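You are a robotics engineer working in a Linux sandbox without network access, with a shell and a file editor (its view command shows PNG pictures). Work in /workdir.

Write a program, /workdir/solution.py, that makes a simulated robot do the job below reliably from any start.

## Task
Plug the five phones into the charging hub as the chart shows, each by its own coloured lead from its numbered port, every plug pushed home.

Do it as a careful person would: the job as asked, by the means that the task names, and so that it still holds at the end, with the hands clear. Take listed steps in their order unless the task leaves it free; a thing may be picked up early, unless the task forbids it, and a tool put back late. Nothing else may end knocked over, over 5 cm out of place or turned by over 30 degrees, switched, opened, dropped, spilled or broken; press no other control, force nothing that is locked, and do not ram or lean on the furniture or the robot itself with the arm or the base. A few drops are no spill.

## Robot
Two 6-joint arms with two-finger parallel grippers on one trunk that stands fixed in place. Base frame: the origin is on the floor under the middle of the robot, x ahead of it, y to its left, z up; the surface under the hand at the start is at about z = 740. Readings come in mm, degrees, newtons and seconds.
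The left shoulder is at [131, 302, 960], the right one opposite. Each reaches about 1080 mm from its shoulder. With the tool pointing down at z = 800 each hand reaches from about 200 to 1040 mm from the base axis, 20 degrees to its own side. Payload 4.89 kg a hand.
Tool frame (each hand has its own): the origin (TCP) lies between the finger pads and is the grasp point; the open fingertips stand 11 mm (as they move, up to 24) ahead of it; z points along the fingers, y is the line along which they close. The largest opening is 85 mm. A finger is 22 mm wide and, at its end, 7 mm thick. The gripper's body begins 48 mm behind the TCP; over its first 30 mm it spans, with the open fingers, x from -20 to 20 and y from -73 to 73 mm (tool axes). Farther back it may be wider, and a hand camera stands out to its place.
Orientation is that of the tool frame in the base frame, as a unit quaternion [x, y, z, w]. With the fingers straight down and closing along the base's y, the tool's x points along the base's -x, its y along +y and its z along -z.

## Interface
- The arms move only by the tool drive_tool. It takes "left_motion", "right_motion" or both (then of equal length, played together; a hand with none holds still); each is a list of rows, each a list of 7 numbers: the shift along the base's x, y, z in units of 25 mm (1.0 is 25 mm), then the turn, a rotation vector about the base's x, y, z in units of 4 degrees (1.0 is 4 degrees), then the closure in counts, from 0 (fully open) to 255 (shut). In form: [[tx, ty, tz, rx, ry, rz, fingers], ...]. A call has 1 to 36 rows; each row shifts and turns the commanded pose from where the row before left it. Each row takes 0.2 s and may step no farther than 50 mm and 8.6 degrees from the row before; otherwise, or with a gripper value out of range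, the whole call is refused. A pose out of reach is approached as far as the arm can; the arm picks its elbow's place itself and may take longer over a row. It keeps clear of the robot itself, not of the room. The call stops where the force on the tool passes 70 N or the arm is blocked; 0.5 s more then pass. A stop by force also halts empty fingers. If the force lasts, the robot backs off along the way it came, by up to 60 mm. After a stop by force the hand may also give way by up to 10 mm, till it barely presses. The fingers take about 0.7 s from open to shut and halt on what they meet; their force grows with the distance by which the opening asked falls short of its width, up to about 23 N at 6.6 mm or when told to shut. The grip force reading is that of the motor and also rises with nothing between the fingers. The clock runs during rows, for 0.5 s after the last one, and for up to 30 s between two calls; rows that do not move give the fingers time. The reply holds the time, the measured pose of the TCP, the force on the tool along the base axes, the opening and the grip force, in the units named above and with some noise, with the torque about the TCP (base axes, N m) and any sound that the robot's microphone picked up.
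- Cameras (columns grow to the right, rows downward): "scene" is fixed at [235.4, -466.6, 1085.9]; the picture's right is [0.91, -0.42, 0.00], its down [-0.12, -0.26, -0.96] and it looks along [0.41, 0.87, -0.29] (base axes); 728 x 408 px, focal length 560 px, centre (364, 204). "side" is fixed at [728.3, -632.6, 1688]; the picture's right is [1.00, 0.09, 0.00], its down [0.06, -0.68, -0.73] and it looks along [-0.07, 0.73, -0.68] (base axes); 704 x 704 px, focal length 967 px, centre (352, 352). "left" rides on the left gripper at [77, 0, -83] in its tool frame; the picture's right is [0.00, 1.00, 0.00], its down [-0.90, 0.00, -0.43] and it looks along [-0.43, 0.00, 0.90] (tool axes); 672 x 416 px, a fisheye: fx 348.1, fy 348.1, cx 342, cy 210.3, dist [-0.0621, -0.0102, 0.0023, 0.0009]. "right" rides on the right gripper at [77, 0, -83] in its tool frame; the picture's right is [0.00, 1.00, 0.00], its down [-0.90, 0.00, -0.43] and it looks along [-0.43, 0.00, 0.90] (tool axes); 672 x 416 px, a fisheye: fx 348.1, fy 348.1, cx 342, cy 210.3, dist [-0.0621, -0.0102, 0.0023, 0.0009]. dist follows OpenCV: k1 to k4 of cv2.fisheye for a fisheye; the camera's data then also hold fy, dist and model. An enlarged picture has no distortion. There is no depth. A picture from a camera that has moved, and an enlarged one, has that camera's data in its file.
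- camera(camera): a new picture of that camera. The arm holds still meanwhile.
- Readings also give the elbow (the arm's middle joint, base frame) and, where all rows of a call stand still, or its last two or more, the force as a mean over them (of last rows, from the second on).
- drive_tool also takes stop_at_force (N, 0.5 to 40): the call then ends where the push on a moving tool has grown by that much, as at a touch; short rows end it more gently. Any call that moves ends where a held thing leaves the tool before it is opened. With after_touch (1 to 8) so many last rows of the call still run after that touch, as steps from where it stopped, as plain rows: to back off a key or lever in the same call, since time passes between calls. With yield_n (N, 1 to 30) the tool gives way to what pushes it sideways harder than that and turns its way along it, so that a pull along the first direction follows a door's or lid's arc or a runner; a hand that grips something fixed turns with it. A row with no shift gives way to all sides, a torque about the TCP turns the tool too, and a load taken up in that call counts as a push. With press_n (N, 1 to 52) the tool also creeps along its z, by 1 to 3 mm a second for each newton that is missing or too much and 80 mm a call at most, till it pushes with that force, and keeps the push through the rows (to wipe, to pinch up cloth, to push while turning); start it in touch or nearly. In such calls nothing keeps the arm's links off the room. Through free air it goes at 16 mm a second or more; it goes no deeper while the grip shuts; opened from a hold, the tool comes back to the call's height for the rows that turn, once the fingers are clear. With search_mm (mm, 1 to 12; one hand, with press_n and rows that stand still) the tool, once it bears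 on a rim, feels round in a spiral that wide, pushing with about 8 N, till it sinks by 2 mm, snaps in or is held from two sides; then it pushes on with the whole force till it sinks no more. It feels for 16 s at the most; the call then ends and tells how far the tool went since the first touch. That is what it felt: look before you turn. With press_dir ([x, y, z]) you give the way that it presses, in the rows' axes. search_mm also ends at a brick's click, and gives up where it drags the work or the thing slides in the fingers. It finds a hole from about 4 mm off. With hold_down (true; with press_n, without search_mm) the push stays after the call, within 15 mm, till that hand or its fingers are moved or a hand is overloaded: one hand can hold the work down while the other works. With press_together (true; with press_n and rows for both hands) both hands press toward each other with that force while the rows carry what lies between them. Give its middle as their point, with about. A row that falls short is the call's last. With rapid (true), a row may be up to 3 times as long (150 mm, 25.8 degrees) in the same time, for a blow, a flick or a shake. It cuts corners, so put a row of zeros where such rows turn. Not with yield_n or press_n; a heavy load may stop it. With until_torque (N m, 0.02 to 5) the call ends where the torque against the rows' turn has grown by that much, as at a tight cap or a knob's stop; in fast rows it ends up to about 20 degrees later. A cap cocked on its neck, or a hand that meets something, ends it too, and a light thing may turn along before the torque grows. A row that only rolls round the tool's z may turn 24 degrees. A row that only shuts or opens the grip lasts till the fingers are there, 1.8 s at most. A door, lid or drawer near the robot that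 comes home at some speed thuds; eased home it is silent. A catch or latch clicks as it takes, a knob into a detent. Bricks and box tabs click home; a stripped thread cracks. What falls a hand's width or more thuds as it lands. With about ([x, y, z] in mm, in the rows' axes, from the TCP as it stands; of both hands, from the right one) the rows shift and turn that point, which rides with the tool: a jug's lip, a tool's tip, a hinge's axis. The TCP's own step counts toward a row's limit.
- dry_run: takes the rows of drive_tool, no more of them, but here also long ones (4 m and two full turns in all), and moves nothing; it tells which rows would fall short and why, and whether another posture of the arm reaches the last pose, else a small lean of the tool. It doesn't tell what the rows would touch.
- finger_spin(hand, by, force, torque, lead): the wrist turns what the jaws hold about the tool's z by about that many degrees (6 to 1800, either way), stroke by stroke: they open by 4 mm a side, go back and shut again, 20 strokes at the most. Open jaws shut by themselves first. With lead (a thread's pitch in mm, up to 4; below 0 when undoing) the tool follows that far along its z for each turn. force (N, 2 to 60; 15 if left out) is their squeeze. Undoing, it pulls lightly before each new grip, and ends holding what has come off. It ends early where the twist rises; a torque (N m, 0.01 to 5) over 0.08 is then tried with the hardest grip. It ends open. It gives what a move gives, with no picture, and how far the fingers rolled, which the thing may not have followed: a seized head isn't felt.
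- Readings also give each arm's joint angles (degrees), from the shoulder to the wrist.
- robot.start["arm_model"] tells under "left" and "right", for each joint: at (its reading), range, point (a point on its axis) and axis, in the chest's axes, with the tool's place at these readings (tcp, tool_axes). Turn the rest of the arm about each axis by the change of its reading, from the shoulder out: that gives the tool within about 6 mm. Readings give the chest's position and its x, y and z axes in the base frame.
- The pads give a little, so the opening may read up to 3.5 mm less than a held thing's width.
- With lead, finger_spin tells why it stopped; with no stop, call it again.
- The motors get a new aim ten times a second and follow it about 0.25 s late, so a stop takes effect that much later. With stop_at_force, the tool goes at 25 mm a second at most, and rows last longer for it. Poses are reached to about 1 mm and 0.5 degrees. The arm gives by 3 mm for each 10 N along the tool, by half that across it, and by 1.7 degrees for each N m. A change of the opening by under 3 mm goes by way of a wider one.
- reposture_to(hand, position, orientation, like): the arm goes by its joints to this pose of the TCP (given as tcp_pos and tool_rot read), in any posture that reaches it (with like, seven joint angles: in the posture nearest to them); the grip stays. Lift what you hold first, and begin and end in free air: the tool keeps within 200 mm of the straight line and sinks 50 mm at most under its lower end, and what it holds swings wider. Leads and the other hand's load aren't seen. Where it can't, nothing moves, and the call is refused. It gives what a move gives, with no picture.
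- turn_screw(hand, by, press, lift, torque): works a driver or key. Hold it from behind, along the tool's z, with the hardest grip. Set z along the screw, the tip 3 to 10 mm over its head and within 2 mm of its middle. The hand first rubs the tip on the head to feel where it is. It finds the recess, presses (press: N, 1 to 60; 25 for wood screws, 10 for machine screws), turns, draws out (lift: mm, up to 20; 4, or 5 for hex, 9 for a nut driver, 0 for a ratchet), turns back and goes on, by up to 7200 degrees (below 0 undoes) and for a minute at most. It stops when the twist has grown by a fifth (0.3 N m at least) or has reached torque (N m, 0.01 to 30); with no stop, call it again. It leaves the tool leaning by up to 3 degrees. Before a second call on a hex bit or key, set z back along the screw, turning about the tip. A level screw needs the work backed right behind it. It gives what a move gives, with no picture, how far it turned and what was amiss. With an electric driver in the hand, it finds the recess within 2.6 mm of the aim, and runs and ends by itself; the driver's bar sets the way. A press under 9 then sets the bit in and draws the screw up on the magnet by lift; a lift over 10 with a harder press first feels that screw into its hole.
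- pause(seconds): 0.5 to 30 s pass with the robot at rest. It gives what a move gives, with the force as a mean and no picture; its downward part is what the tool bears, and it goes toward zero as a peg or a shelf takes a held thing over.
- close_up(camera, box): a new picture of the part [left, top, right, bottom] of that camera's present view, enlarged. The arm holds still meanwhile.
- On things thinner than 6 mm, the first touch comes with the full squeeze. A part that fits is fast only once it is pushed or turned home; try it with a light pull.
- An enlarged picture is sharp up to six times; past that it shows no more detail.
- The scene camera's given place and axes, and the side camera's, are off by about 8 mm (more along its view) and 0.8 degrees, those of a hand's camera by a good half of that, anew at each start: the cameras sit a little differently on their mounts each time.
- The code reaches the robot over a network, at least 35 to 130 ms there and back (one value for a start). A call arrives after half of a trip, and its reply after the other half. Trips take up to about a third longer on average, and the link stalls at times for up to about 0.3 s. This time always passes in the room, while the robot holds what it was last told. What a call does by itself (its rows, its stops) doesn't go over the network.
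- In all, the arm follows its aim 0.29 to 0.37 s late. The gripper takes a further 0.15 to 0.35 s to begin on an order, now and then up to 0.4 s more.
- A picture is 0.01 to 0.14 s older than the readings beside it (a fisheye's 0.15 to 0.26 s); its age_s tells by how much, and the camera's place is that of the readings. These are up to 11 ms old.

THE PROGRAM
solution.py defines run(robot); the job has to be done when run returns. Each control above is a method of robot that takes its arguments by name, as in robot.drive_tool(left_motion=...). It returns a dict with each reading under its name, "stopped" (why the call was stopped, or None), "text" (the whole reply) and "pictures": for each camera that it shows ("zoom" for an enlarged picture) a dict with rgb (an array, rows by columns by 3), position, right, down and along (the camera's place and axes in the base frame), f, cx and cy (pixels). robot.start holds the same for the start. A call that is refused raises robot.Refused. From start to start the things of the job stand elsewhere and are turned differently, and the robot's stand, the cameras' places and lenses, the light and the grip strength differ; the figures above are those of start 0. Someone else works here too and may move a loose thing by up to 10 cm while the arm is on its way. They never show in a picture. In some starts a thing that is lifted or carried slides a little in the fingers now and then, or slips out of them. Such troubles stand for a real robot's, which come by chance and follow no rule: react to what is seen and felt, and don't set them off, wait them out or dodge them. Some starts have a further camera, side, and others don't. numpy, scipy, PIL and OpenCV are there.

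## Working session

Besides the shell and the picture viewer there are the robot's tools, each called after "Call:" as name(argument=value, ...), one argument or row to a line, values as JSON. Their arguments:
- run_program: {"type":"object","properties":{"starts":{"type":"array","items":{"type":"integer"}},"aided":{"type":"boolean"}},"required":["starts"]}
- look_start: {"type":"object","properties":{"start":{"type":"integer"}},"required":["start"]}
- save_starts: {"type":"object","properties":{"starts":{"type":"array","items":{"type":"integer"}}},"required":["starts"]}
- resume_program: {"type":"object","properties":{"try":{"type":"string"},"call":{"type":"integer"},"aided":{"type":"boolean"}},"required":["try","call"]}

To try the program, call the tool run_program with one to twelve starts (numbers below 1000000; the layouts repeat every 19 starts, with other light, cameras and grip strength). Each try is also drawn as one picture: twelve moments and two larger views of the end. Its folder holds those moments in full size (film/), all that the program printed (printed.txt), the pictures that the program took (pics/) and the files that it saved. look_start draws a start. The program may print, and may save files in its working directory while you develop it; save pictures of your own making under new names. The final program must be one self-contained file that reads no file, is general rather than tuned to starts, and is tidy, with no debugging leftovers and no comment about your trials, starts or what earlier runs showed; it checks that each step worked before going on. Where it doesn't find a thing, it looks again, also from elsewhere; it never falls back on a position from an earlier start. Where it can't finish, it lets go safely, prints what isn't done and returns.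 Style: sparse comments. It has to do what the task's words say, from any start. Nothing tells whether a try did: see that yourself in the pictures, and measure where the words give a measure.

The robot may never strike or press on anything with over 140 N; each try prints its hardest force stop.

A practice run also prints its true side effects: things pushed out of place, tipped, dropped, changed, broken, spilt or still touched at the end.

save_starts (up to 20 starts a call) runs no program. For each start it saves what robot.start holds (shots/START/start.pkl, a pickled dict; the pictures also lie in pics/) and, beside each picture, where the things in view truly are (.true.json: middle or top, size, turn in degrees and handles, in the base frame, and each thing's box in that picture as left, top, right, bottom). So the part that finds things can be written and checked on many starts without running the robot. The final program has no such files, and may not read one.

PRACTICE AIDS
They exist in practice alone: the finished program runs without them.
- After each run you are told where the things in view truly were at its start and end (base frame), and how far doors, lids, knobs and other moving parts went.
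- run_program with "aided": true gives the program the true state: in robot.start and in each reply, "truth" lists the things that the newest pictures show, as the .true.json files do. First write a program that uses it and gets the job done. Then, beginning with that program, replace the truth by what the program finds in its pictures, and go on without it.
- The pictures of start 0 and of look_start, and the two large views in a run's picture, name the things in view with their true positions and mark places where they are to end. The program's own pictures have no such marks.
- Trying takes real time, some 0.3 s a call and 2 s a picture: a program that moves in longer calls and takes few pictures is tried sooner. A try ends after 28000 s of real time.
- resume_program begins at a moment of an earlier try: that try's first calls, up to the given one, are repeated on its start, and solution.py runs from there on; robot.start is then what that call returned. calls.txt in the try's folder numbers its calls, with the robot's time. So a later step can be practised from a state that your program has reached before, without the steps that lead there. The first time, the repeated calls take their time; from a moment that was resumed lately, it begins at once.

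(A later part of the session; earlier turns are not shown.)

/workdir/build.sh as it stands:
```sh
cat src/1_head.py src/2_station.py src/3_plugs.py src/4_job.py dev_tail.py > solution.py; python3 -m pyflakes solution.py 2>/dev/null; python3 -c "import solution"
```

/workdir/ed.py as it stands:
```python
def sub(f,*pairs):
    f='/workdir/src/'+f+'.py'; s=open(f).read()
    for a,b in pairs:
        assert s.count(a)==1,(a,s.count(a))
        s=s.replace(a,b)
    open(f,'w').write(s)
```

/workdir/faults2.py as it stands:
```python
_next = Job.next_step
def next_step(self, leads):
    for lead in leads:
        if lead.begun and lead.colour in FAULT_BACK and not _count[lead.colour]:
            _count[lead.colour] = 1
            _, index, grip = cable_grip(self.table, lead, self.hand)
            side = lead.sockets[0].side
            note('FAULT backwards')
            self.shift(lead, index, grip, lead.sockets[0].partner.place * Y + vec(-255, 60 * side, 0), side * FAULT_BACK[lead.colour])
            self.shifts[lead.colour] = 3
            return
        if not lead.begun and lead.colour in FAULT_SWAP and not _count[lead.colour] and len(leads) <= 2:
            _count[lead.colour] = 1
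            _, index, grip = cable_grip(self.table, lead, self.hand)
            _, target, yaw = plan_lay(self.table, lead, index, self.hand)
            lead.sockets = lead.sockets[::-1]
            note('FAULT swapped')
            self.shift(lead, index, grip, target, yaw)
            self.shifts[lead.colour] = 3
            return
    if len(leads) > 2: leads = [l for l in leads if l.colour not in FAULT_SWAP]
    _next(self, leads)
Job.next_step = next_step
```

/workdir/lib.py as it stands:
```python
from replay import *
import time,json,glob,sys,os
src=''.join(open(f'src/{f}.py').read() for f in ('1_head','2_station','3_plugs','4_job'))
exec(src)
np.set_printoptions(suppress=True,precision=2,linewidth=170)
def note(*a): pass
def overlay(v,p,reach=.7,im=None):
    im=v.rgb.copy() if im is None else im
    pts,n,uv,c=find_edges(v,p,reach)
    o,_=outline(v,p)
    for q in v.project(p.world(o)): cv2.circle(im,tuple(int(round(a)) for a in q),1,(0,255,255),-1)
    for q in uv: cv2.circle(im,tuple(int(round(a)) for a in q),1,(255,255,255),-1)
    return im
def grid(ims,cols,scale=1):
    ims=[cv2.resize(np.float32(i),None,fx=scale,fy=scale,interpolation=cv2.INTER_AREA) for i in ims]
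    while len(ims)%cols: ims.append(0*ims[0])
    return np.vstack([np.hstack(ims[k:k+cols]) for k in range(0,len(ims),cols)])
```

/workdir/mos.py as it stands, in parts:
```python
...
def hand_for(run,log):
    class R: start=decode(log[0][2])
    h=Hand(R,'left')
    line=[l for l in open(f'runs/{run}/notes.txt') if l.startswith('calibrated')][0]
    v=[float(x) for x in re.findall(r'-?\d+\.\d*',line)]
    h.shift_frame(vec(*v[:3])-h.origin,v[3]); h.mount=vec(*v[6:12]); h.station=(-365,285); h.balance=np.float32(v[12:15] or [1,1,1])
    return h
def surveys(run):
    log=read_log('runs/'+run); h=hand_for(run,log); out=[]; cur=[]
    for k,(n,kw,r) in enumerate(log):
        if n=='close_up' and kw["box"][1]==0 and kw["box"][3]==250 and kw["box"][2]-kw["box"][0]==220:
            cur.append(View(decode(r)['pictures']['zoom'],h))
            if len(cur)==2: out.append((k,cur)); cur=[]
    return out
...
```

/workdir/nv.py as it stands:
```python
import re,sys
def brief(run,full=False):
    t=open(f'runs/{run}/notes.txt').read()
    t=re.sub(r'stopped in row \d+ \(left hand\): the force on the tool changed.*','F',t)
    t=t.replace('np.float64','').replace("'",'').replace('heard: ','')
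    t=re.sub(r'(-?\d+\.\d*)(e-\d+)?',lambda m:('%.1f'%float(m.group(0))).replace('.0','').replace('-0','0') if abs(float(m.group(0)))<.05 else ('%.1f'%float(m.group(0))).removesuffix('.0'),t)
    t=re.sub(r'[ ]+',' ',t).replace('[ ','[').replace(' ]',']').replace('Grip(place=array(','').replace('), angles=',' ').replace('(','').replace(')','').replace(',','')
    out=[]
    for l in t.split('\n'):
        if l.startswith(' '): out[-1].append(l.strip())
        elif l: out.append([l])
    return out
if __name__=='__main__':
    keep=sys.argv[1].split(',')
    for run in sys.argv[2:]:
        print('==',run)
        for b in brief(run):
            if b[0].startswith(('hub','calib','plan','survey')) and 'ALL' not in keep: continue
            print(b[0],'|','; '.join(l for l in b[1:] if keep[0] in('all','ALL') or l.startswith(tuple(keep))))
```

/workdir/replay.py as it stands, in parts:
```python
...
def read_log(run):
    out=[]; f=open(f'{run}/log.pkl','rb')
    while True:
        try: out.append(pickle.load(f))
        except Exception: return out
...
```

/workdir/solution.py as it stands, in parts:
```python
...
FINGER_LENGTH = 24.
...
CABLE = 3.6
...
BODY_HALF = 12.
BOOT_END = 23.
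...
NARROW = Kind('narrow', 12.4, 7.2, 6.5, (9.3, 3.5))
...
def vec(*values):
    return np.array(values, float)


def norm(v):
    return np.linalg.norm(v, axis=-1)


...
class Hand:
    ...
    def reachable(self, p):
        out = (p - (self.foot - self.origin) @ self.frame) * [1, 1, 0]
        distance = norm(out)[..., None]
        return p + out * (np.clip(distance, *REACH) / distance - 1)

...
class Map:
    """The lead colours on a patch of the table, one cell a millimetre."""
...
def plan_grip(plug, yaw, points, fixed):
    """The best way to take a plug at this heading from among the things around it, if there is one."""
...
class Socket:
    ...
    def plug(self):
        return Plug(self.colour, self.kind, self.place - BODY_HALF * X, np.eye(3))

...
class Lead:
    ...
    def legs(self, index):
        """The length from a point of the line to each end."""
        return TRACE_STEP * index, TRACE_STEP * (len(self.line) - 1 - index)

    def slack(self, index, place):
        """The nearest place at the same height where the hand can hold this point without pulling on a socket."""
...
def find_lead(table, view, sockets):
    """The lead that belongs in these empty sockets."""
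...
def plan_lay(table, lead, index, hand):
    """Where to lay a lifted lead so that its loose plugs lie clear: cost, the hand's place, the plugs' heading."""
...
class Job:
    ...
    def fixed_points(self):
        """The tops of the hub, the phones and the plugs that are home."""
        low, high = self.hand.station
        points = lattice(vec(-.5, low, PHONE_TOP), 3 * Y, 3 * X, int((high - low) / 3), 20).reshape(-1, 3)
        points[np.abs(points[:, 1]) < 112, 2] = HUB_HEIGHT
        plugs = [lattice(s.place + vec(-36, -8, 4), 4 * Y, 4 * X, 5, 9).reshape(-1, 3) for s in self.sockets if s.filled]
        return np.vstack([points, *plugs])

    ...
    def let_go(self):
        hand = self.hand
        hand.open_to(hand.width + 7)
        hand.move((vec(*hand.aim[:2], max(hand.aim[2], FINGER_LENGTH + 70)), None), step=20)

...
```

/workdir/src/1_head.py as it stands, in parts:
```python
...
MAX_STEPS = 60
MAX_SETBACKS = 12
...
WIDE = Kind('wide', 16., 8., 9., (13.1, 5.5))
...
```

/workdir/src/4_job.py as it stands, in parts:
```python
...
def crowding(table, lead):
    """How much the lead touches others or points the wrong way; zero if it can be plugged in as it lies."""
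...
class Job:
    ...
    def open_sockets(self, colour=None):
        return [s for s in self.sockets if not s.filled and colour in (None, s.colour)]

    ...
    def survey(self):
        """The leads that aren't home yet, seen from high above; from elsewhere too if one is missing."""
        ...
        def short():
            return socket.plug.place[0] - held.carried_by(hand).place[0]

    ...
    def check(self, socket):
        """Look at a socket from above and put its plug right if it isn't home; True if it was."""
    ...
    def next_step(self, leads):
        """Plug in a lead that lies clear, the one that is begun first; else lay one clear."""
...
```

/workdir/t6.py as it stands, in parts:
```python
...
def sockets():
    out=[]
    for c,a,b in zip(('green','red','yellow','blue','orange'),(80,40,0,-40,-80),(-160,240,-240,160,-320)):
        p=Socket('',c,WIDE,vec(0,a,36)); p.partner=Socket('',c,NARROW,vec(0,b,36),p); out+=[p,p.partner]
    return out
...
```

View /workdir/v/a.png

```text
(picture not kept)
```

```bash
cd /workdir; grep -n "bends" src/3_plugs.py | head -3; python3 - <<'E'
from ed import sub
sub('1_head',("MAX_STEPS = 60\n","MAX_STEPS = 60\nMAX_SETBACKS = 12\n"))
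sub('4_job',("""        \"\"\"The plug whose move disturbs the other one least.\"\"\"
        if lead.begun:
            return lead.plugs[0]
""","""        \"\"\"The plug whose move disturbs the other one least; of an untidy lead the hub's, as phones slide easily.\"\"\"
        if lead.begun:
            return lead.plugs[0]
        if crowding(self.table, lead) >= 1:
            return lead.plugs[lead.sockets[1].kind is WIDE]
"""),
("        if short() < 1.2 or 'snap' in hand.heard:","        if -6 < short() < 1.2 or 'snap' in hand.heard:"),
("""        inspections = 0
        for _ in range(MAX_STEPS):
            leads = self.survey() if self.open_sockets() else []
            if leads:
                self.next_step(leads)
                continue
            inspections += 1
            if all([self.check(s) for s in sorted(self.sockets, key=lambda s: s.place[1])]) or inspections > 3:
                return
""","""        steps = 0
        for _ in range(4):
            while self.open_sockets() and steps < MAX_STEPS:
                leads = [lead for lead in self.survey() if self.setbacks[lead.colour] < MAX_SETBACKS]
                if not leads:
                    break
                self.next_step(leads)
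                steps += 1
            if all([self.check(socket) for socket in sorted(self.sockets, key=lambda s: s.place[1])]):
                return
"""))
E
sh build.sh; python3 odd.py 019_start4001 019_start4002 019_start4005 | sed -E 's/; (guess|aligned|down|socket) [^;]*//g' | cut -c1-400 | head -24; grep -h "^end" runs/019*/notes.txt; grep -h located runs/019*/notes.txt | awk -F'[][]' '{split($4,a," "); if (a[1]>135||a[1]<-135||a[3]>15||a[3]<-15) print}' | head -20
```

```text
192:    paths, scores, bends = np.tile(plug.place[:2], (2, 1, 1)), np.zeros(2), np.zeros(2)
201:        bends = (bends[:, None] + turns ** 2).ravel()
206:        yaws, scores, bends = yaws[keep], scores[keep], bends[keep]
019_start4001 #9 take blue [-109 60 4] t 475.1 call 202 | located narrow [-100.5 66.1 4] [39.8 0 5.9] 0.8; grip None
019_start4001 #18 take orange [-112 -153 4] t 859.1 call 360 | located narrow [-113.6 -155.4 3.6] [-100.7 -0.3 -1.1] 0.8; grip None
019_start4001 #19 shift orange 16 [-153.4 -55.4  -0.3] -54 0 0 opening=20 [-160 -105 0] -90 t 872.4 call 369 | down [0.1 -0.1 0.8] [-0.2 0.6 -0.4] None; width 2.4; carried False [-149.1 -49.4 95.3] 2.4 [1.2 -1.4 -0.6] F
019_start4001 #19 reseat the orange lead in port 5 call 381 | down [-0.6 0.8 0.1] [0 -0.6 -0.1] None; width 15.9; pushed: short 0.1 [-15.9 0.6 19.5] [-0.6 1.2 0.5] F; seated the orange lead in port 5 [-0.2 0.3 0.1] [0.1 -0.3 0] 0.9
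019_start4002 #0 take red [-11 275 4] t 39.5 call 26 | located narrow [-9.9 275.6 3.3] [-21.1 1.3 -0.2] 0.5; grip [-16.4 278.1 0] -21.1 1.3 0 opening=22.4; width 12.5; held [10 1 -21.6] [-0.2 -2 0] 0.9 w 12.5; lay down [-90 275 24] 0
019_start4002 #12 take orange [-45 -317 4] t 594.4 call 271 | located wide [-44 -316.1 3.7] [43.7 0.3 -0.2] 0.7; grip None
019_start4005 #14 take orange [-119 -163.2 4] t 697.6 call 307 | located narrow [-115.8 -163.7 3.7] [-100.3 -0.5 -1.7] 0.8; grip None
019_start4005 #15 shift orange 8 [-104.8 -102.2 -0.3] -95.5 0 0 opening=20 [-280 -135.2 0] -60 t 711.2 call 316 | down [0.1 0.5 2.1] [1.6 -0.2 1.6] F; width 3.2; carried False [-103.5 -93 103.6] 2.9 [2.4 -1.4 -1.9] F
019_start4005 #16 take orange [-106 -158.2 4] t 749.5 call 330 | located narrow [-107.8 -158.4 4] [-98.8 -0.4 -1.8] 0.8; grip None
019_start4005 #17 shift orange 7 [-100.7 -105.6 -0.3] -99 0 0 opening=20 [-290 -135.2 0] -60 t 763.4 call 339 | down [0.9 0.3 2.8] [0.6 -1.3 1.1] F
019_start4005 #18 take orange [-106 -157.2 4] t 786.5 call 349 | located narrow [-107.5 -157.7 4] [-98.7 0.2 -1.8] 0.8; grip None
019_start4005 #19 shift orange 7 [-100.2 -102.7 -0.3] -103.5 0 0 opening=20 [-290 -135.2 0] -60 t 800.3 call 358 | down [-0.6 0.3 2.5] [-0.1 -1.6 4.5] None
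019_start4005 #20 take orange [-106 -157.2 4] t 824.2 call 368 | located narrow [-107 -156.9 3.5] [-98.4 -0.5 -1.8] 0.8; grip None
019_start4005 #21 shift orange 7 [-99.4 -103  -0.3] -99 0 0 opening=20 [-290 -135.2 0] -60 t 838 call 377 | down [0.2 0.6 2.3] [1.2 -0.6 4.9] None
019_start4005 #22 take orange [-107 -157.2 4] t 861.4 call 387 | located narrow [-106.7 -156.4 3.3] [-98.6 0 -2.4] 0.8; grip None
019_start4005 #23 shift orange 7 [-99.7 -102.1 -0.3] -104.5 0 0 opening=20 [-290 -135.2 0] -60 t 875.2 call 396 | down [-0.5 0.5 2.8] [0.5 0.3 1.7] F
019_start4005 #24 take orange [-107 -156.2 4] t 898.8 call 406 | located narrow [-106.3 -155.4 3.5] [-98.6 -0.2 -2.4] 0.8; grip None
019_start4005 #25 shift orange 7 [-98.5 -100.9 -0.3] -100 0 0 opening=20 [-290 -135.2 0] -60 t 912.7 call 415 | down [0.6 0.5 2.6] [0.3 0 3.8] None
019_start4005 #26 reseat the green lead in its phone call 454 | down [0.1 -0.1 -0.3] [-0.1 0.2 -0.3] None; width 12.3; pushed: short -1.5 [-13.4 0.1 19.1] [-1.6 1.5 -0.4] F; seated the green lead in its phone [1.1 -0.3 -0.1] [-0.3 -0.1 -1.3] 0.9
insp 51 min [ -2.37  -0.77  -0.13 -17.83  -0.32  -1.28   0.91   0.  ] max [1.36 4.83 0.18 0.5  0.01 0.28 0.99 1.  ]
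after 30 min [-0.05 -0.66 -0.29 -0.6  -0.02 -0.29  0.69  0.  ] max [1.47 0.65 0.1  0.22 0.27 0.18 0.98 1.  ]
loc 40 min [-314.07 -327.91    2.98 -155.22   -1.66  -17.13    0.54] max [ -9.9  275.63   4.87 144.29   1.3    5.86   0.92]
held 61 min [  1.51  -1.01 -24.77  -0.33  -2.57  -0.18   0.89  12.1 ] max [ 10.04   1.19 -19.8    0.23   4.05   0.25   0.99  16.1 ]
sock 30 min [-0.02 -0.3   0.    0.64] max [0.72 0.5  0.   0.93]
end {'yellow': 2, 'orange': 32} {'red': 3, 'yellow': 3, 'blue': 3, 'orange': 22}
end {'blue': 1, 'orange': 2} {'red': 3, 'green': 1, 'blue': 2, 'orange': 4, 'yellow': 3}
end {'red': 1, 'orange': 1} {'yellow': 3, 'blue': 1, 'orange': 4, 'red': 3}
end {'orange': 12} {'green': 1, 'red': 3, 'orange': 9, 'yellow': 3}
  located wide [-298.8   150.85    4.24] [-140.48    0.14    0.28] 0.79
  located narrow [-307.66  -78.8     4.04] [-148.23   -4.25   -1.37] 0.79
  located narrow [-212.33 -157.88    7.43] [-120.52   -6.04  -27.02] 0.85
  located narrow [ -60.67 -180.22    9.07] [ 34.33 -13.44  86.43] 0.85
  located narrow [-124.38 -121.4     6.57] [ 86.03   0.99 -85.35] 0.66
  located narrow [-123.91 -121.18    6.47] [ 83.31   0.82 -86.38] 0.72
  located narrow [-122.01 -120.95    6.23] [ 84.07   0.87 -86.12] 0.62
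  located narrow [-128.59 -137.66    6.08] [ 71.18   1.46 -85.88] 0.6
  located narrow [-127.41 -137.08    5.61] [ 70.19   1.49 -83.94] 0.52
  located narrow [-126.07 -131.2     5.61] [ 68.46   0.16 -85.72] 0.69
  located narrow [-188.7  -134.57    6.77] [-30.31  -3.23  89.57] 0.77
  located narrow [-217.48 -171.87    6.82] [-20.9   -0.04  61.19] 0.87
  located narrow [-210.11 -116.42    9.02] [ -6.58 -10.63  42.49] 0.88
  located narrow [-211.03 -100.06    8.91] [ -3.84 -14.04  41.98] 0.71
  located narrow [-313.91  -79.36    3.52] [-155.22   -0.46   -0.39] 0.84
  located narrow [-106.59   -5.5     3.31] [-37.92   0.83 -17.13] 0.83
  located narrow [-310.41  135.49    3.81] [144.29   0.19  -0.04] 0.85
  located narrow [-314.07  -79.3     3.46] [-154.25   -0.09   -0.57] 0.86
```

```bash
cd /workdir; python3 mos.py 019_start4005 "(13,14,15,16,19,25,26,27)" 1.9; python3 nv.py all 019_start4005 | grep -E "^take orange" | tail -1 | sed -E 's/; (guess|aligned|option) [^;]*//g' | cut -c1-500
```

```text
take orange [-105 -155.2 4] t 936.8 call 426 | located narrow [-106 -154.5 4] [-98.3 -1 -1] 0.8; grip [-105 -147.6 3.6] -98.3 -1 0 opening=17.1; down [-0.2 1.8 0.1] [-0.4 0 1.7] None; width 12.5; held [7.3 0.7 -24.7] [0.1 1.3 0] 0.9 w 12.5; held [6.5 0.1 -24.7] [0 4 0] 0.9 w 12.5; socket [0.6 0.4 0] 0.9; pushed: short -0.5 [-15.9 -0.2 25.5] [-2.1 1 0.9] snap F; seated the orange lead in its phone [0.5 -0.4 -0.1] [-0.3 0.2 0] 0.8
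```

View /workdir/v/a.png

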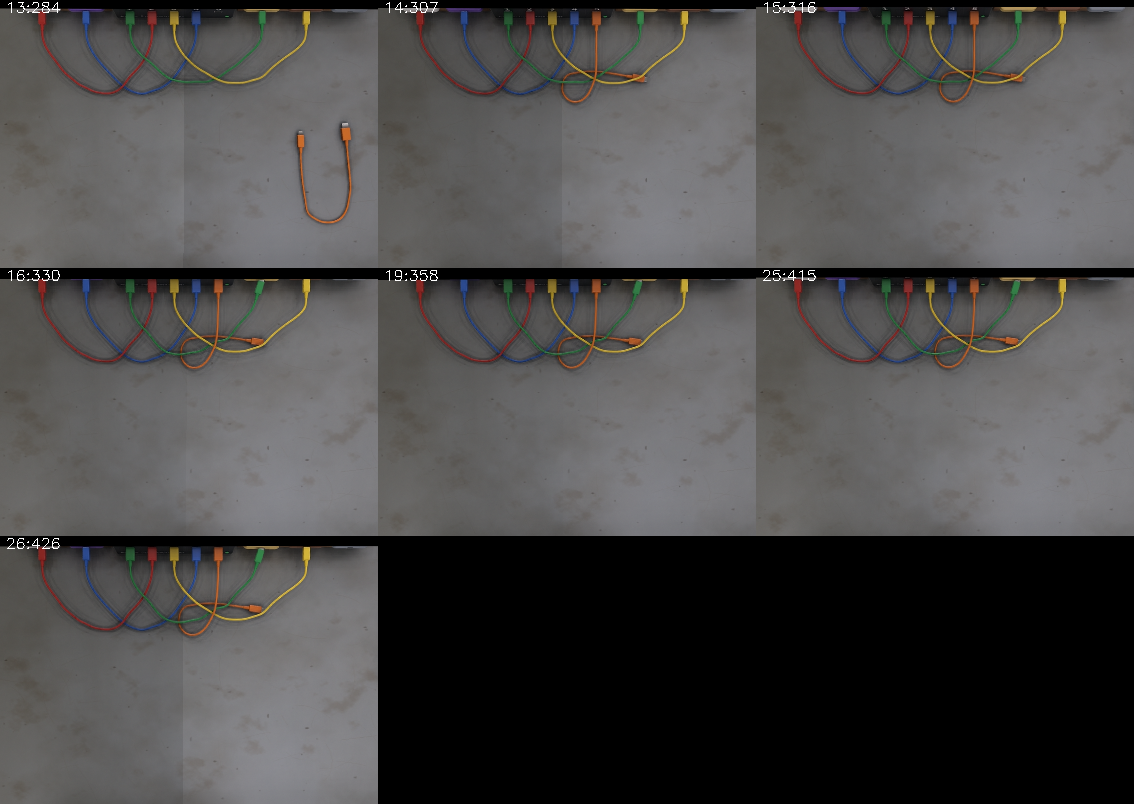

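```bash
cd /workdir; python3 - <<'E'
from ed import sub
sub('1_head',("MAX_SETBACKS = 12","MAX_SETBACKS = 16"))
sub('4_job',("""        \"\"\"The nearest place at the same height where the hand can hold this point without pulling on a socket.\"\"\"
        if not self.begun:
            return place
        out = place - self.sockets[0].partner.place + (BODY_HALF + BOOT_END) * X
        allowed = math.sqrt(max(1, (self.legs(index)[1] - 65) ** 2 - (out[..., 2].max() - FINGER_LENGTH) ** 2))
        out = out * [1, 1, 0]
        return place - out * np.maximum(0, 1 - allowed / norm(out)[..., None])
""","""        \"\"\"A place near this one where the hand can hold this point of the line without pulling on a socket.\"\"\"
        if not self.begun:
            return place
        root = self.sockets[0].partner.place + vec(-BODY_HALF - BOOT_END, 0, FINGER_LENGTH)
        length = self.legs(index)[1] - 65
        height = min(place[..., 2].max() - root[2], .85 * length)
        out = (place - root) * [1, 1, 0]
        return root + height * Z + out * np.minimum(1, math.sqrt(length ** 2 - height ** 2) / norm(out)[..., None])
"""),
("def cable_grip(table, lead, hand):","def cable_grip(table, lead, hand, avoid):"),
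("(8, range(5, 20))","(8, range(5, 26))"),
("""                + norm(hand.reachable(place) - place))
""","""                + norm(hand.reachable(place) - place) + sum(max(0, 12 - norm(place - spot) / 3) for spot in avoid))
"""),
("            end = target + (FINGER_LENGTH + 2) * Z\n","            end = lead.slack(index, target + (FINGER_LENGTH + 2) * Z)\n"),
("""        self.let_go()
        return done

    def grip_yaw""","""        self.let_go()
        if not done:
            self.bad_grips.append(grip.place)
        return done

    def grip_yaw"""),
("        self.stuck = set()\n","        self.stuck, self.bad_grips = set(), []\n"),
("cable_grip(self.table, lead, self.hand)","cable_grip(self.table, lead, self.hand, self.bad_grips)"),
("""        grip = plan_grip(plug, self.grip_yaw(plug), points, self.fixed_points())
""","""        yaw = self.grip_yaw(plug)
        grip = plan_grip(plug, yaw, points, self.fixed_points())
        if grip is None and self.setbacks[plug.colour] > 3:  # let the fingers press hanging cables down
            grip = plan_grip(plug, yaw, np.minimum(points, [np.inf, np.inf, CABLE, np.inf]), self.fixed_points())
"""))
E
sed -i 's/cable_grip(self.table, lead, self.hand)/cable_grip(self.table, lead, self.hand, [])/' faults2.py
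cat > t20.py <<'E'
from mos import *
run='019_start4005'; S=surveys(run); h=hand_for(run,read_log('runs/'+run))
port=Socket('p','orange',WIDE,vec(0,-80,36),filled=True); ph=Socket('q','orange',NARROW,vec(0,-320,36),port); port.partner=ph
for i in (15,19):
    vs=S[i][1]; t=Map(vs,(-490,-435),(500,850)); lead=find_lead(t,vs[0],[ph]); avoid=[]
    for _ in range(4):
        c,k,g=cable_grip(t,lead,h,avoid); avoid.append(g.place); l=plan_lay(t,lead,k,h)
        print(i,round(c,1),k,g.place,l, lead.slack(k,l[1]+26*Z), lead.slack(k,g.place+(26+8*k+55)*Z))
E
python3 t20.py
sh build.sh; cat faults.py faults2.py >> solution.py; cat >> solution.py <<'E'
FAULT_BRING = {3: .4}
FAULT_SHIFT = {1: .7}
FAULT_PULL = {}
FAULT_BACK = {}
FAULT_SWAP = ('orange',)
E
python3 -c "import solution"
```

```text
15 3.7 22 [-144.74  -20.8    -0.3 ] (np.float64(52.32335993258528), array([-160.,  -15.,    0.]), np.float64(-60.0)) [-158.23  -15.92   26.  ] [-101.3   -44.24  181.55]
15 9.9 25 [-159.71  -36.78   -0.3 ] (np.float64(98.73149726435163), array([-160.,  -15.,    0.]), np.float64(-60.0)) [-136.18  -27.39   26.  ] [-94.23 -59.47 161.15]
15 12.6 8 [-105.17 -102.05   -0.3 ] (np.float64(0.125), array([-280., -145.,    0.]), np.float64(-60.0)) [-279.27 -144.81   26.  ] [-105.17 -102.05  144.7 ]
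15 14.3 17 [-109.95  -31.78   -0.3 ] (np.float64(1.625), array([-160.,  -75.,    0.]), np.float64(-90.0)) [-160.  -75.   26.] [-109.95  -31.78  215.55]
19 7.1 25 [-155.31  -28.61   -0.3 ] (np.float64(97.05746320600045), array([-160.,   -5.,    0.]), np.float64(-60.0)) [-132.79  -21.33   26.  ] [-92.65 -55.38 161.15]
19 13.5 7 [-100.18 -102.59   -0.3 ] (np.float64(0.125), array([-290., -145.,    0.]), np.float64(-60.0)) [-287.71 -144.42   26.  ] [-100.18 -102.59  136.7 ]
19 14.5 18 [-110.23  -18.34   -0.3 ] (np.float64(5.405583198035285), array([-160.,  -15.,    0.]), np.float64(-90.0)) [-160.  -15.   26.] [-106.3   -21.56  208.75]
19 14.7 13 [-98.09 -55.01  -0.3 ] (np.float64(0.125), array([-230., -135.,    0.]), np.float64(-60.0)) [-230. -135.   26.] [-98.09 -55.01 184.7 ]
```

Call:
run_program(
  starts=[4000,4005,4001,4007],
)

```text
start 4000: the program ran to its end; ended at 995 s after 436 calls; force stops 0; side effects: none; picture: runs/020_start4000/film.png
truly, at the start (base frame, mm): red charging lead middle [618.0, 649.0, 742.0]; wide red plug middle [702.0, 583.0, 744.0], turned -107.0 degrees; narrow red plug middle [724.0, 656.0, 744.0], turned -107.0 degrees; green charging lead middle [490.0, 444.0, 742.0]; wide green plug middle [598.0, 444.0, 744.0], turned -111.0 degrees; narrow green plug middle [570.0, 373.0, 744.0], turned -111.0 degrees; blue charging lead middle [599.0, 253.0, 742.0]; wide blue plug middle [682.0, 180.0, 744.0], turned -81.0 degrees; narrow blue plug middle [669.0, 255.0, 744.0], turned -81.0 degrees; yellow charging lead middle [526.0, 304.0, 742.0]; wide yellow plug middle [634.0, 310.0, 744.0], turned -108.0 degrees; narrow yellow plug middle [609.0, 238.0, 744.0], turned -108.0 degrees; orange charging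 lead middle [429.0, 181.0, 742.0]; wide orange plug middle [536.0, 165.0, 744.0], turned -119.0 degrees; narrow orange plug middle [497.0, 99.0, 744.0], turned -119.0 degrees; spray pump middle [520.0, -80.0, 784.0], turned -90.0 degrees
truly, at the end (base frame, mm): red charging lead middle [625.0, 485.0, 759.0]; wide red plug middle [712.0, 385.0, 776.0], turned -90.0 degrees; narrow red plug middle [711.0, 585.0, 776.0], turned -90.0 degrees; green charging lead middle [635.0, 305.0, 759.0]; wide green plug middle [712.0, 425.0, 776.0], turned -90.0 degrees; narrow green plug middle [711.0, 185.0, 776.0], turned -90.0 degrees; blue charging lead middle [637.0, 420.0, 763.0]; wide blue plug middle [712.0, 305.0, 776.0], turned -90.0 degrees; narrow blue plug middle [711.0, 505.0, 776.0], turned -90.0 degrees; yellow charging lead middle [635.0, 226.0, 758.0]; wide yellow plug middle [712.0, 345.0, 776.0], turned -90.0 degrees; narrow yellow plug middle [711.0, 105.0, 776.0], turned -90.0 degrees; orange charging lead middle [643.0, 138.0, 785.0]; wide orange plug middle [712.0, 265.0, 776.0], turned 90.0 degrees; narrow orange plug middle [711.0, 26.0, 776.0], turned -90.0 degrees; white customer phone middle [795.0, 585.0, 776.0], turned -90.0 degrees
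All ten plugs are home.
wall 1063 cpu 43 calls 436

start 4005: the program ran to its end; ended at 1024 s after 451 calls; force stops 0; side effects: none; picture: runs/020_start4005/film.png
truly, at the start (base frame, mm): red charging lead middle [583.0, 584.0, 742.0]; wide red plug middle [690.0, 592.0, 744.0], turned -67.0 degrees; narrow red plug middle [657.0, 660.0, 744.0], turned -65.0 degrees; green charging lead middle [572.0, 503.0, 744.0]; wide green plug middle [674.0, 500.0, 744.0], turned -115.0 degrees; narrow green plug middle [654.0, 431.0, 744.0], turned -117.0 degrees; blue charging lead middle [514.0, 315.0, 742.0]; wide blue plug middle [619.0, 294.0, 744.0], turned -80.0 degrees; narrow blue plug middle [605.0, 369.0, 744.0], turned -80.0 degrees; yellow charging lead middle [526.0, 185.0, 742.0]; wide yellow plug middle [626.0, 225.0, 744.0], turned -89.0 degrees; narrow yellow plug middle [626.0, 149.0, 744.0], turned -89.0 degrees; orange charging lead middle [454.0, 109.0, 743.0]; wide orange plug middle [532.0, 182.0, 745.0], turned -68.0 degrees; narrow orange plug middle [560.0, 111.0, 744.0], turned -68.0 degrees; spray pump middle [520.0, -80.0, 784.0], turned -90.0 degrees
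truly, at the end (base frame, mm): red charging lead middle [625.0, 486.0, 760.0]; wide red plug middle [712.0, 385.0, 776.0], turned -90.0 degrees; narrow red plug middle [711.0, 586.0, 776.0], turned -90.0 degrees; green charging lead middle [633.0, 305.0, 765.0]; wide green plug middle [712.0, 425.0, 776.0], turned -90.0 degrees; narrow green plug middle [711.0, 185.0, 776.0], turned -90.0 degrees; blue charging lead middle [626.0, 405.0, 758.0]; wide blue plug middle [712.0, 305.0, 776.0], turned -90.0 degrees; narrow blue plug middle [711.0, 505.0, 776.0], turned -90.0 degrees; yellow charging lead middle [634.0, 225.0, 762.0]; wide yellow plug middle [712.0, 345.0, 777.0], turned -90.0 degrees; narrow yellow plug middle [711.0, 105.0, 776.0], turned -90.0 degrees; orange charging lead middle [651.0, 136.0, 780.0]; wide orange plug middle [712.0, 265.0, 776.0], turned 90.0 degrees; narrow orange plug middle [711.0, 25.0, 776.0], turned -90.0 degrees; white customer phone middle [795.0, 585.0, 776.0], turned -90.0 degrees
All ten plugs are home.
wall 1092 cpu 42 calls 451

start 4001: the program ran to its end; ended at 2231 s after 995 calls; force stops 0; side effects: none; picture: runs/020_start4001/film.png
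truly, at the start (base frame, mm): red charging lead middle [504.0, 484.0, 743.0]; wide red plug middle [598.0, 433.0, 744.0], turned -98.0 degrees; narrow red plug middle [608.0, 508.0, 744.0], turned -98.0 degrees; green charging lead middle [585.0, 495.0, 742.0]; wide green plug middle [691.0, 504.0, 744.0], turned -106.0 degrees; narrow green plug middle [669.0, 431.0, 744.0], turned -106.0 degrees; blue charging lead middle [561.0, 261.0, 743.0]; wide blue plug middle [667.0, 301.0, 745.0], turned -56.0 degrees; narrow blue plug middle [609.0, 347.0, 744.0], turned -52.0 degrees; yellow charging lead middle [564.0, 240.0, 744.0]; wide yellow plug middle [684.0, 239.0, 744.0], turned -111.0 degrees; narrow yellow plug middle [623.0, 162.0, 744.0], turned -109.0 degrees; orange charging lead middle [561.0, 64.0, 742.0]; wide orange plug middle [666.0, 42.0, 744.0], turned -123.0 degrees; narrow orange plug middle [624.0, -21.0, 744.0], turned -123.0 degrees; spray pump middle [520.0, -80.0, 784.0], turned -90.0 degrees
truly, at the end (base frame, mm): red charging lead middle [626.0, 486.0, 758.0]; wide red plug middle [712.0, 385.0, 776.0], turned -90.0 degrees; narrow red plug middle [711.0, 585.0, 776.0], turned -90.0 degrees; green charging lead middle [633.0, 306.0, 765.0]; wide green plug middle [712.0, 425.0, 776.0], turned -90.0 degrees; narrow green plug middle [711.0, 185.0, 776.0], turned -91.0 degrees; blue charging lead middle [625.0, 405.0, 759.0]; wide blue plug middle [712.0, 305.0, 776.0], turned -90.0 degrees; narrow blue plug middle [711.0, 505.0, 776.0], turned -90.0 degrees; yellow charging lead middle [636.0, 227.0, 760.0]; wide yellow plug middle [712.0, 345.0, 776.0], turned -90.0 degrees; narrow yellow plug middle [711.0, 105.0, 776.0],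 turned -90.0 degrees; orange charging lead middle [629.0, 140.0, 760.0]; wide orange plug middle [712.0, 265.0, 776.0], turned 90.0 degrees; narrow orange plug middle [631.0, 34.0, 747.0], turned 98.0 degrees; white customer phone middle [795.0, 585.0, 776.0], turned -90.0 degrees
Not done: the orange lead in its phone
wall 2468 cpu 74 calls 995

start 4007: the program ran to its end; ended at 802 s after 370 calls; force stops 0; side effects: none; picture: runs/020_start4007/film.png
truly, at the start (base frame, mm): red charging lead middle [522.0, 596.0, 742.0]; wide red plug middle [617.0, 547.0, 744.0], turned -96.0 degrees; narrow red plug middle [624.0, 623.0, 744.0], turned -96.0 degrees; green charging lead middle [489.0, 373.0, 743.0]; wide green plug middle [596.0, 397.0, 744.0], turned -98.0 degrees; narrow green plug middle [577.0, 319.0, 744.0], turned -97.0 degrees; blue charging lead middle [560.0, 351.0, 742.0]; wide blue plug middle [654.0, 301.0, 744.0], turned -95.0 degrees; narrow blue plug middle [663.0, 377.0, 744.0], turned -96.0 degrees; yellow charging lead middle [502.0, 153.0, 742.0]; wide yellow plug middle [593.0, 209.0, 744.0], turned -80.0 degrees; narrow yellow plug middle [606.0, 134.0, 744.0], turned -80.0 degrees; orange charging lead middle [535.0, 34.0, 742.0]; wide orange plug middle [641.0, 52.0, 744.0], turned -101.0 degrees; narrow orange plug middle [625.0, -23.0, 744.0], turned -101.0 degrees; spray pump middle [520.0, -80.0, 784.0], turned -90.0 degrees
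truly, at the end (base frame, mm): red charging lead middle [625.0, 486.0, 758.0]; wide red plug middle [712.0, 385.0, 776.0], turned -90.0 degrees; narrow red plug middle [711.0, 585.0, 776.0], turned -90.0 degrees; green charging lead middle [634.0, 306.0, 761.0]; wide green plug middle [712.0, 425.0, 776.0], turned -90.0 degrees; narrow green plug middle [711.0, 185.0, 776.0], turned -90.0 degrees; blue charging lead middle [626.0, 405.0, 759.0]; wide blue plug middle [712.0, 305.0, 776.0], turned -90.0 degrees; narrow blue plug middle [711.0, 506.0, 776.0], turned -90.0 degrees; yellow charging lead middle [634.0, 227.0, 763.0]; wide yellow plug middle [712.0, 345.0, 776.0], turned -90.0 degrees; narrow yellow plug middle [711.0, 106.0, 776.0], turned -90.0 degrees; orange charging lead middle [639.0, 141.0, 766.0]; wide orange plug middle [712.0, 265.0, 776.0], turned 90.0 degrees; narrow orange plug middle [711.0, 25.0, 776.0], turned 90.0 degrees; white customer phone middle [795.0, 585.0, 776.0], turned -90.0 degrees
All ten plugs are home.
wall 822 cpu 35 calls 370
```

```bash
cd /workdir; rm -rf runs/*/pics; python3 nv.py all 020_start4001 | sed -E 's/; (guess|aligned|option|trace|seated) [^;]*//g; s/ t [0-9.]+ call [0-9]+//; s/ 0 0 opening//' | awk '/FAULT swapped/{f=1} f' | grep -v "^check" | cut -c1-270 | head -44; python3 mos.py 020_start4001 "range(15,51)" 3; grep -h "^end" runs/020*/notes.txt
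```

```text
FAULT swapped | 
shift orange 24 [-217.7 -243.2 -0.3] -124.5=20 [-390 -195 0] 0 | down [0.3 -0.1 0.6] [-0.4 -0.8 0.9] None; width 2.8; carried True [-390.5 -195.6 32.4] 2.8 [-0.3 0.3 -0.7] None
take orange [-236 -248 4] | located wide [-233.9 -248.8 4.1] [0.1 -0.3 2] 0.8; grip [-236.9 -248.8 0] 0.1 -0.3 0 opening=26.3; down [-0.8 -0.2 -0.3] [0.4 -0.8 -0.2] None; width 15.9; held [4.1 -0.6 -20.7] [0.1 -0.4 0.1] 0.9 w 15.9; held [4 -0.6 -20.6] [0.1 0.5 0.1] 0.9 
take orange [-71 -14 4] | located narrow [-70 -15 3.7] [12.1 0.8 -1.1] 0.7; grip None
shift orange 8 [-131.8 -29.6 -0.3] 18=20 [-280 -145 0] -60 | down [-0.3 -0.4 0.1] [-0.5 0 2.4] None; width 2.4; carried True [-278.7 -145.4 30.4] 2.4 [0.1 0.5 -0.1] None
take orange [-280 -181 4] | located narrow [-279.1 -181.2 6.8] [-89.6 -0.1 -77.7] 0.7; grip [-279.1 -178.2 0] -89.6 -0.1 0 opening=19.7; down [-0.2 -0.6 -0.2] [0.4 1 2] None; width 7.4; lay down [-240 -139.6 18.4] -40
shift orange 8 [-261.6  -111.2 -0.3] -115=20 [-280 -145 0] -60 | down [0.5 -0.3 0.1] [0.8 -0.2 0.2] None; width 2.3; carried True [-278.4 -144.6 31.5] 2.3 [-0.2 0.8 -0.2] None
take orange [-287 -142 4] | located narrow [-286.6 -142.7 6.9] [-110.2 0.6 -83.2] 0.7; grip [-285.5 -139.9 0] -110.2 0.6 0 opening=18.6; down [0.5 -0.1 0.4] [0.6 0 -0.4] None; width 7.8; lay down [-240 -170.4 18.4] 40
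shift orange 7 [-252.2 -104.2 -0.3] -115=20 [-290 -145 0] -60 | down [0.1 -0.5 0.6] [-0.2 0.4 -0.1] None; width 2.2; carried True [-288.3 -145.2 31.3] 2.2 [-0.9 0.2 -0.7] None
take orange [-290 -169 4] | located narrow [-287.2 -168 5.5] [-96.8 -1.5 85.9] 0.6; grip [-286.9 -165.1 0] -96.7 -1.5 0 opening=18.1; down [-0.1 -0.1 0.5] [-0.4 0 -0.2] None; width 7.5; lay down [-240 -139.6 18.4] -40
shift green 24 [-300.1 120.8 -0.3] -133.5=20 [-390 -5 0] 0 | down [0.4 1 0.3] [0.2 0 0.4] F; width 2.8; carried True [-390.9 -5.9 32.1] 2.8 [-0.8 0.3 -0.5] None
take green [-240 41 4] | located wide [-237.1 40.3 3.8] [0.6 -0.6 4] 0.8; grip [-240.1 40.3  0] 0.6 -0.6 0 opening=26.5; down [0 -0.2 0.5] [0.2 -0.3 -0.5] None; width 16; held [3.2 -0.6 -21.2] [0.2 0.2 -0.1] 0.9 w 16; held [3.2 -0.8 -21.3] [0.3 0.5 -0.1] 0.9 w 16; socke
take green [-209 -62 4] | located narrow [-206.6 -63.1 4] [-83.2 -1.1 -1.6] 0.7; grip [-206.9  -60.1 0] -83.2 -1.1 0 opening=22.6; down [0.2 0.1 0.5] [0.2 -0.9 -0.4] None; width 12.2; held [2.9 -0.7 -21.7] [0.1 0.8 0] 0.9 w 12.2; held [1.7 -0.7 -21.8] [-0.1 0.3 0] 1 w 1
shift orange 7 [-251.2 -115.6 -0.3] -126=20 [-290 -145 0] -60 | down [0.5 0.5 0.2] [0.3 0.5 -0.4] F; width 2.1; carried True [-287.2 -144 32] 2.1 [0.6 0.3 0.8] None
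take orange [-303 -145 4] | located narrow [-302.4 -146.2 6.6] [-124.3 -0.4 74.3] 0.7; grip [-300.7 -143.8 0] -124.3 -0.4 0 opening=20.3; down [-0.6 -0.1 0.7] [0.6 0.4 -0.8] None; width 7.3; lay down [-240 -170.4 18.4] 40
shift orange 6 [-254.9 -110.2  -0.3] -97=20 [-300 -145 0] -60 | down [-0.1 -0.2 0.1] [-0.2 -0.2 2.5] None; width 2; carried True [-295.8 -145.3 32.4] 2 [0.1 -0.3 -0.9] None
take orange [-303 -122 4] | located narrow [-301.4 -122.6 6] [-129.2 0 77.3] 0.7; grip [-299.5 -120.3 0] -129.1=19.7; down [0.1 0.1 0.1] [-0.4 -0.1 0.4] None; width 7.4; lay down [-240 -139.6 18.4] -40
shift orange 7 [-250.7 -114.9 -0.3] -131.5=20 [-290 -145 0] -60 | down [0 0.1 0.2] [-0.7 0.4 0.3] F; width 2.4; carried True [-287 -143.8 31.6] 2.4 [0.2 -0.7 0.2] None
take orange [-289 -137 4] | located narrow [-287.6 -137.1 5.1] [-103.8 -1.3 85.4] 0.7; grip [-286.9 -134.2 0] -103.8 -1.3 0 opening=18.2; down [-0.5 0.5 0.1] [-0.1 0.8 1.4] None; width 7.7; lay down [-240 -170.4 18.4] 40
shift orange 6 [-254.7 -107.7 -0.3] -101.5=20 [-300 -145 0] -60 | down [0 0.1 0.3] [-1 -0.1 1.9] None; width 2.4; carried True [-295.5 -143.3 32.8] 2.4 [0.4 -0.3 0.1] None
take orange [-294 -125 4] | located narrow [-292.9 -124.4 6.5] [-122.9 0.1 90] 0.7; grip [-291.2 -121.9 0] -122.9 0.1 0 opening=17.2; down [0.7 -0.1 0] [-0.6 -0.3 1.4] None; width 7.3; lay down [-240 -139.6 18.4] -40
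shift orange 7 [-250.1 -116.3 -0.3] -136=20 [-290 -145 0] -60 | down [0.9 0.1 0.1] [0.7 0.8 0.4] F; width 2.4; carried True [-287.6 -143.6 32.2] 2.4 [0.8 -0.2 0.1] None
take orange [-296 -142 4] | located narrow [-294.5 -142.2 6.2] [-121.6 0.6 88.2] 0.8; grip [-292.9 -139.6 0] -121.6 0.6 0 opening=17.6; down [-0.5 0 -0.2] [0.1 0.4 0.6] None; width 7.6; lay down [-240 -170.4 18.4] 40
shift orange 5 [-252 -116.2 -0.3] -84.5=20 [-310 -145 0] -60 | down [-0.3 0.7 0.3] [0.2 0.2 0.8] None; width 2.4; carried True [-304.1 -143.4 32.7] 2.4 [0.6 -0.4 0.1] None
take orange [-311 -145 4] | located narrow [-309 -144.7 6] [-113.5 -1 84.2] 0.8; grip [-307.8 -142 0] -113.4 -1 0 opening=18.4; down [0.6 1.9 -0.1] [0.4 0.6 0.9] F; width 7.9; lay down [-240 -139.6 18.4] -40
shift orange 6 [-252.7 -118.5 -0.3] -118=20 [-300 -145 0] -60 | down [0.2 -0.6 0.1] [-1.7 0.7 3.6] None; width 1.8; carried True [-295.3 -145.2 31.6] 1.8 [-0.2 -0.2 -0.4] None
take orange [-292 -150 4] | located narrow [-291.1 -151 6] [-100.6 -1 86.5] 0.8; grip [-290.6 -148.1 0] -100.6 -1 0 opening=17.9; down [-0.1 -0.1 -0.1] [-0.4 0.1 1] None; width 7.5; lay down [-240 -170.4 18.4] 40
shift orange 5 [-248.9 -116.6 -0.3] -80=20 [-310 -145 0] -60 | down [0.3 -0.6 0.3] [-0.5 0 0.6] None; width 2.3; carried True [-303.5 -144.9 31.7] 2.3 [0.6 0.3 -0.1] None
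take orange [-303 -146 4] | located narrow [-301.8 -147.3 5.4] [-107.2 -1.2 85.6] 0.8; grip [-300.9 -144.4 0] -107.2 -1.2 0 opening=18.1; down [-0.2 -0.4 0.7] [-0.6 0.2 0.1] None; width 7.4; lay down [-240 -139.6 18.4] -40
shift orange 5 [-260.2 -128.9 -0.3] -80=20 [-310 -145 0] -60 | down [1.5 -0.8 0.3] [1.2 -0.6 1.7] None; width 2.2; carried True [-303 -144.9 33.1] 2.2 [0.7 0.1 -0.1] None
take orange [-299 -146 4] | located narrow [-298.2 -146.8 6.1] [-103.5 -1 86] 0.9; grip [-297.5 -143.8 0] -103.5 -1 0 opening=18; down [-0.3 -0.3 0.1] [-0.2 -0.5 0.9] None; width 7.6; lay down [-240 -170.4 18.4] 40
shift orange 11 [-226.6 -107.2 -0.3] 132.5=20 [-250 -145 0] -60 | down [1.5 -0.2 0.2] [0.7 1.3 0.9] F; width 2; carried True [-250 -145.1 31.2] 2 [-0.2 -0.1 0.7] None
take orange [-272 -125 4] | located narrow [-272.1 -124 6.4] [-62.8 1 82.6] 0.8; grip [-273.5 -121.4 0] -62.8 1 0 opening=18.7; down [-0.6 0.4 0.1] [0 0.3 -0.4] None; width 7.5; lay down [-240 -139.6 18.4] -40
shift orange 8 [-277.3 -121.3 -0.3] -119=20 [-280 -145 0] -60 | down [0 0.6 0.3] [0.3 0.7 0.4] None; width 2.3; carried True [-278.7 -144.1 31.3] 2.3 [-0.6 -0.6 -0.5] None
take orange [-265 -137 4] | located narrow [-264.3 -136.5 7] [-49.8 -0.4 53.4] 0.9; grip [-266.3 -134.2 0] -49.8 -0.4 0 opening=23.2; down [0.2 0.7 -0.2] [0.5 0.8 0.6] None; width 7.5; lay down [-240 -170.4 18.4] 40
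shift orange 7 [-277.4 -122.2 -0.3] -82=20 [-290 -145 0] -60 | down [-0.5 0.5 0.3] [0.2 -0.6 1.8] None; width 2; carried True [-287.2 -143.5 31.9] 2 [0.2 -0.1 -0.5] None
take orange [-280 -130 4] | located narrow [-278.7 -131.2 7.1] [-69.4 -0.5 51.4] 0.8; grip [-279.7 -128.4 0] -69.4 -0.5 0 opening=23.4; down [-0.7 0.9 1.2] [-0.7 -0.4 -1] None; width 13.3; held [3.8 -0.7 -17.4] [0.1 5.6 0] 0.6 w 13.3; failed 7.7 None; lay down [-90 -315
reseat the orange lead in port 5 call 892 | down [-0.4 1.2 0.5] [-0.3 0.4 0.3] None; width 16.1; pushed: short 0.1 [-15.5 1 20.3] [-1.4 0.5 0.2] F
end {green: 1 orange: 16} {red: 1 green: 2 yellow: 2 blue: 1 orange: 18} | 
end {'red': 1, 'orange': 1} {'red': 2, 'yellow': 1, 'blue': 2, 'orange': 4}
end {'green': 1, 'orange': 16} {'red': 1, 'green': 2, 'yellow': 2, 'blue': 1, 'orange': 18}
end {'green': 1, 'yellow': 1, 'orange': 1} {'green': 2, 'red': 1, 'yellow': 2, 'orange': 4}
end {'yellow': 1} {'green': 1, 'blue': 1, 'orange': 3, 'yellow': 1}
```

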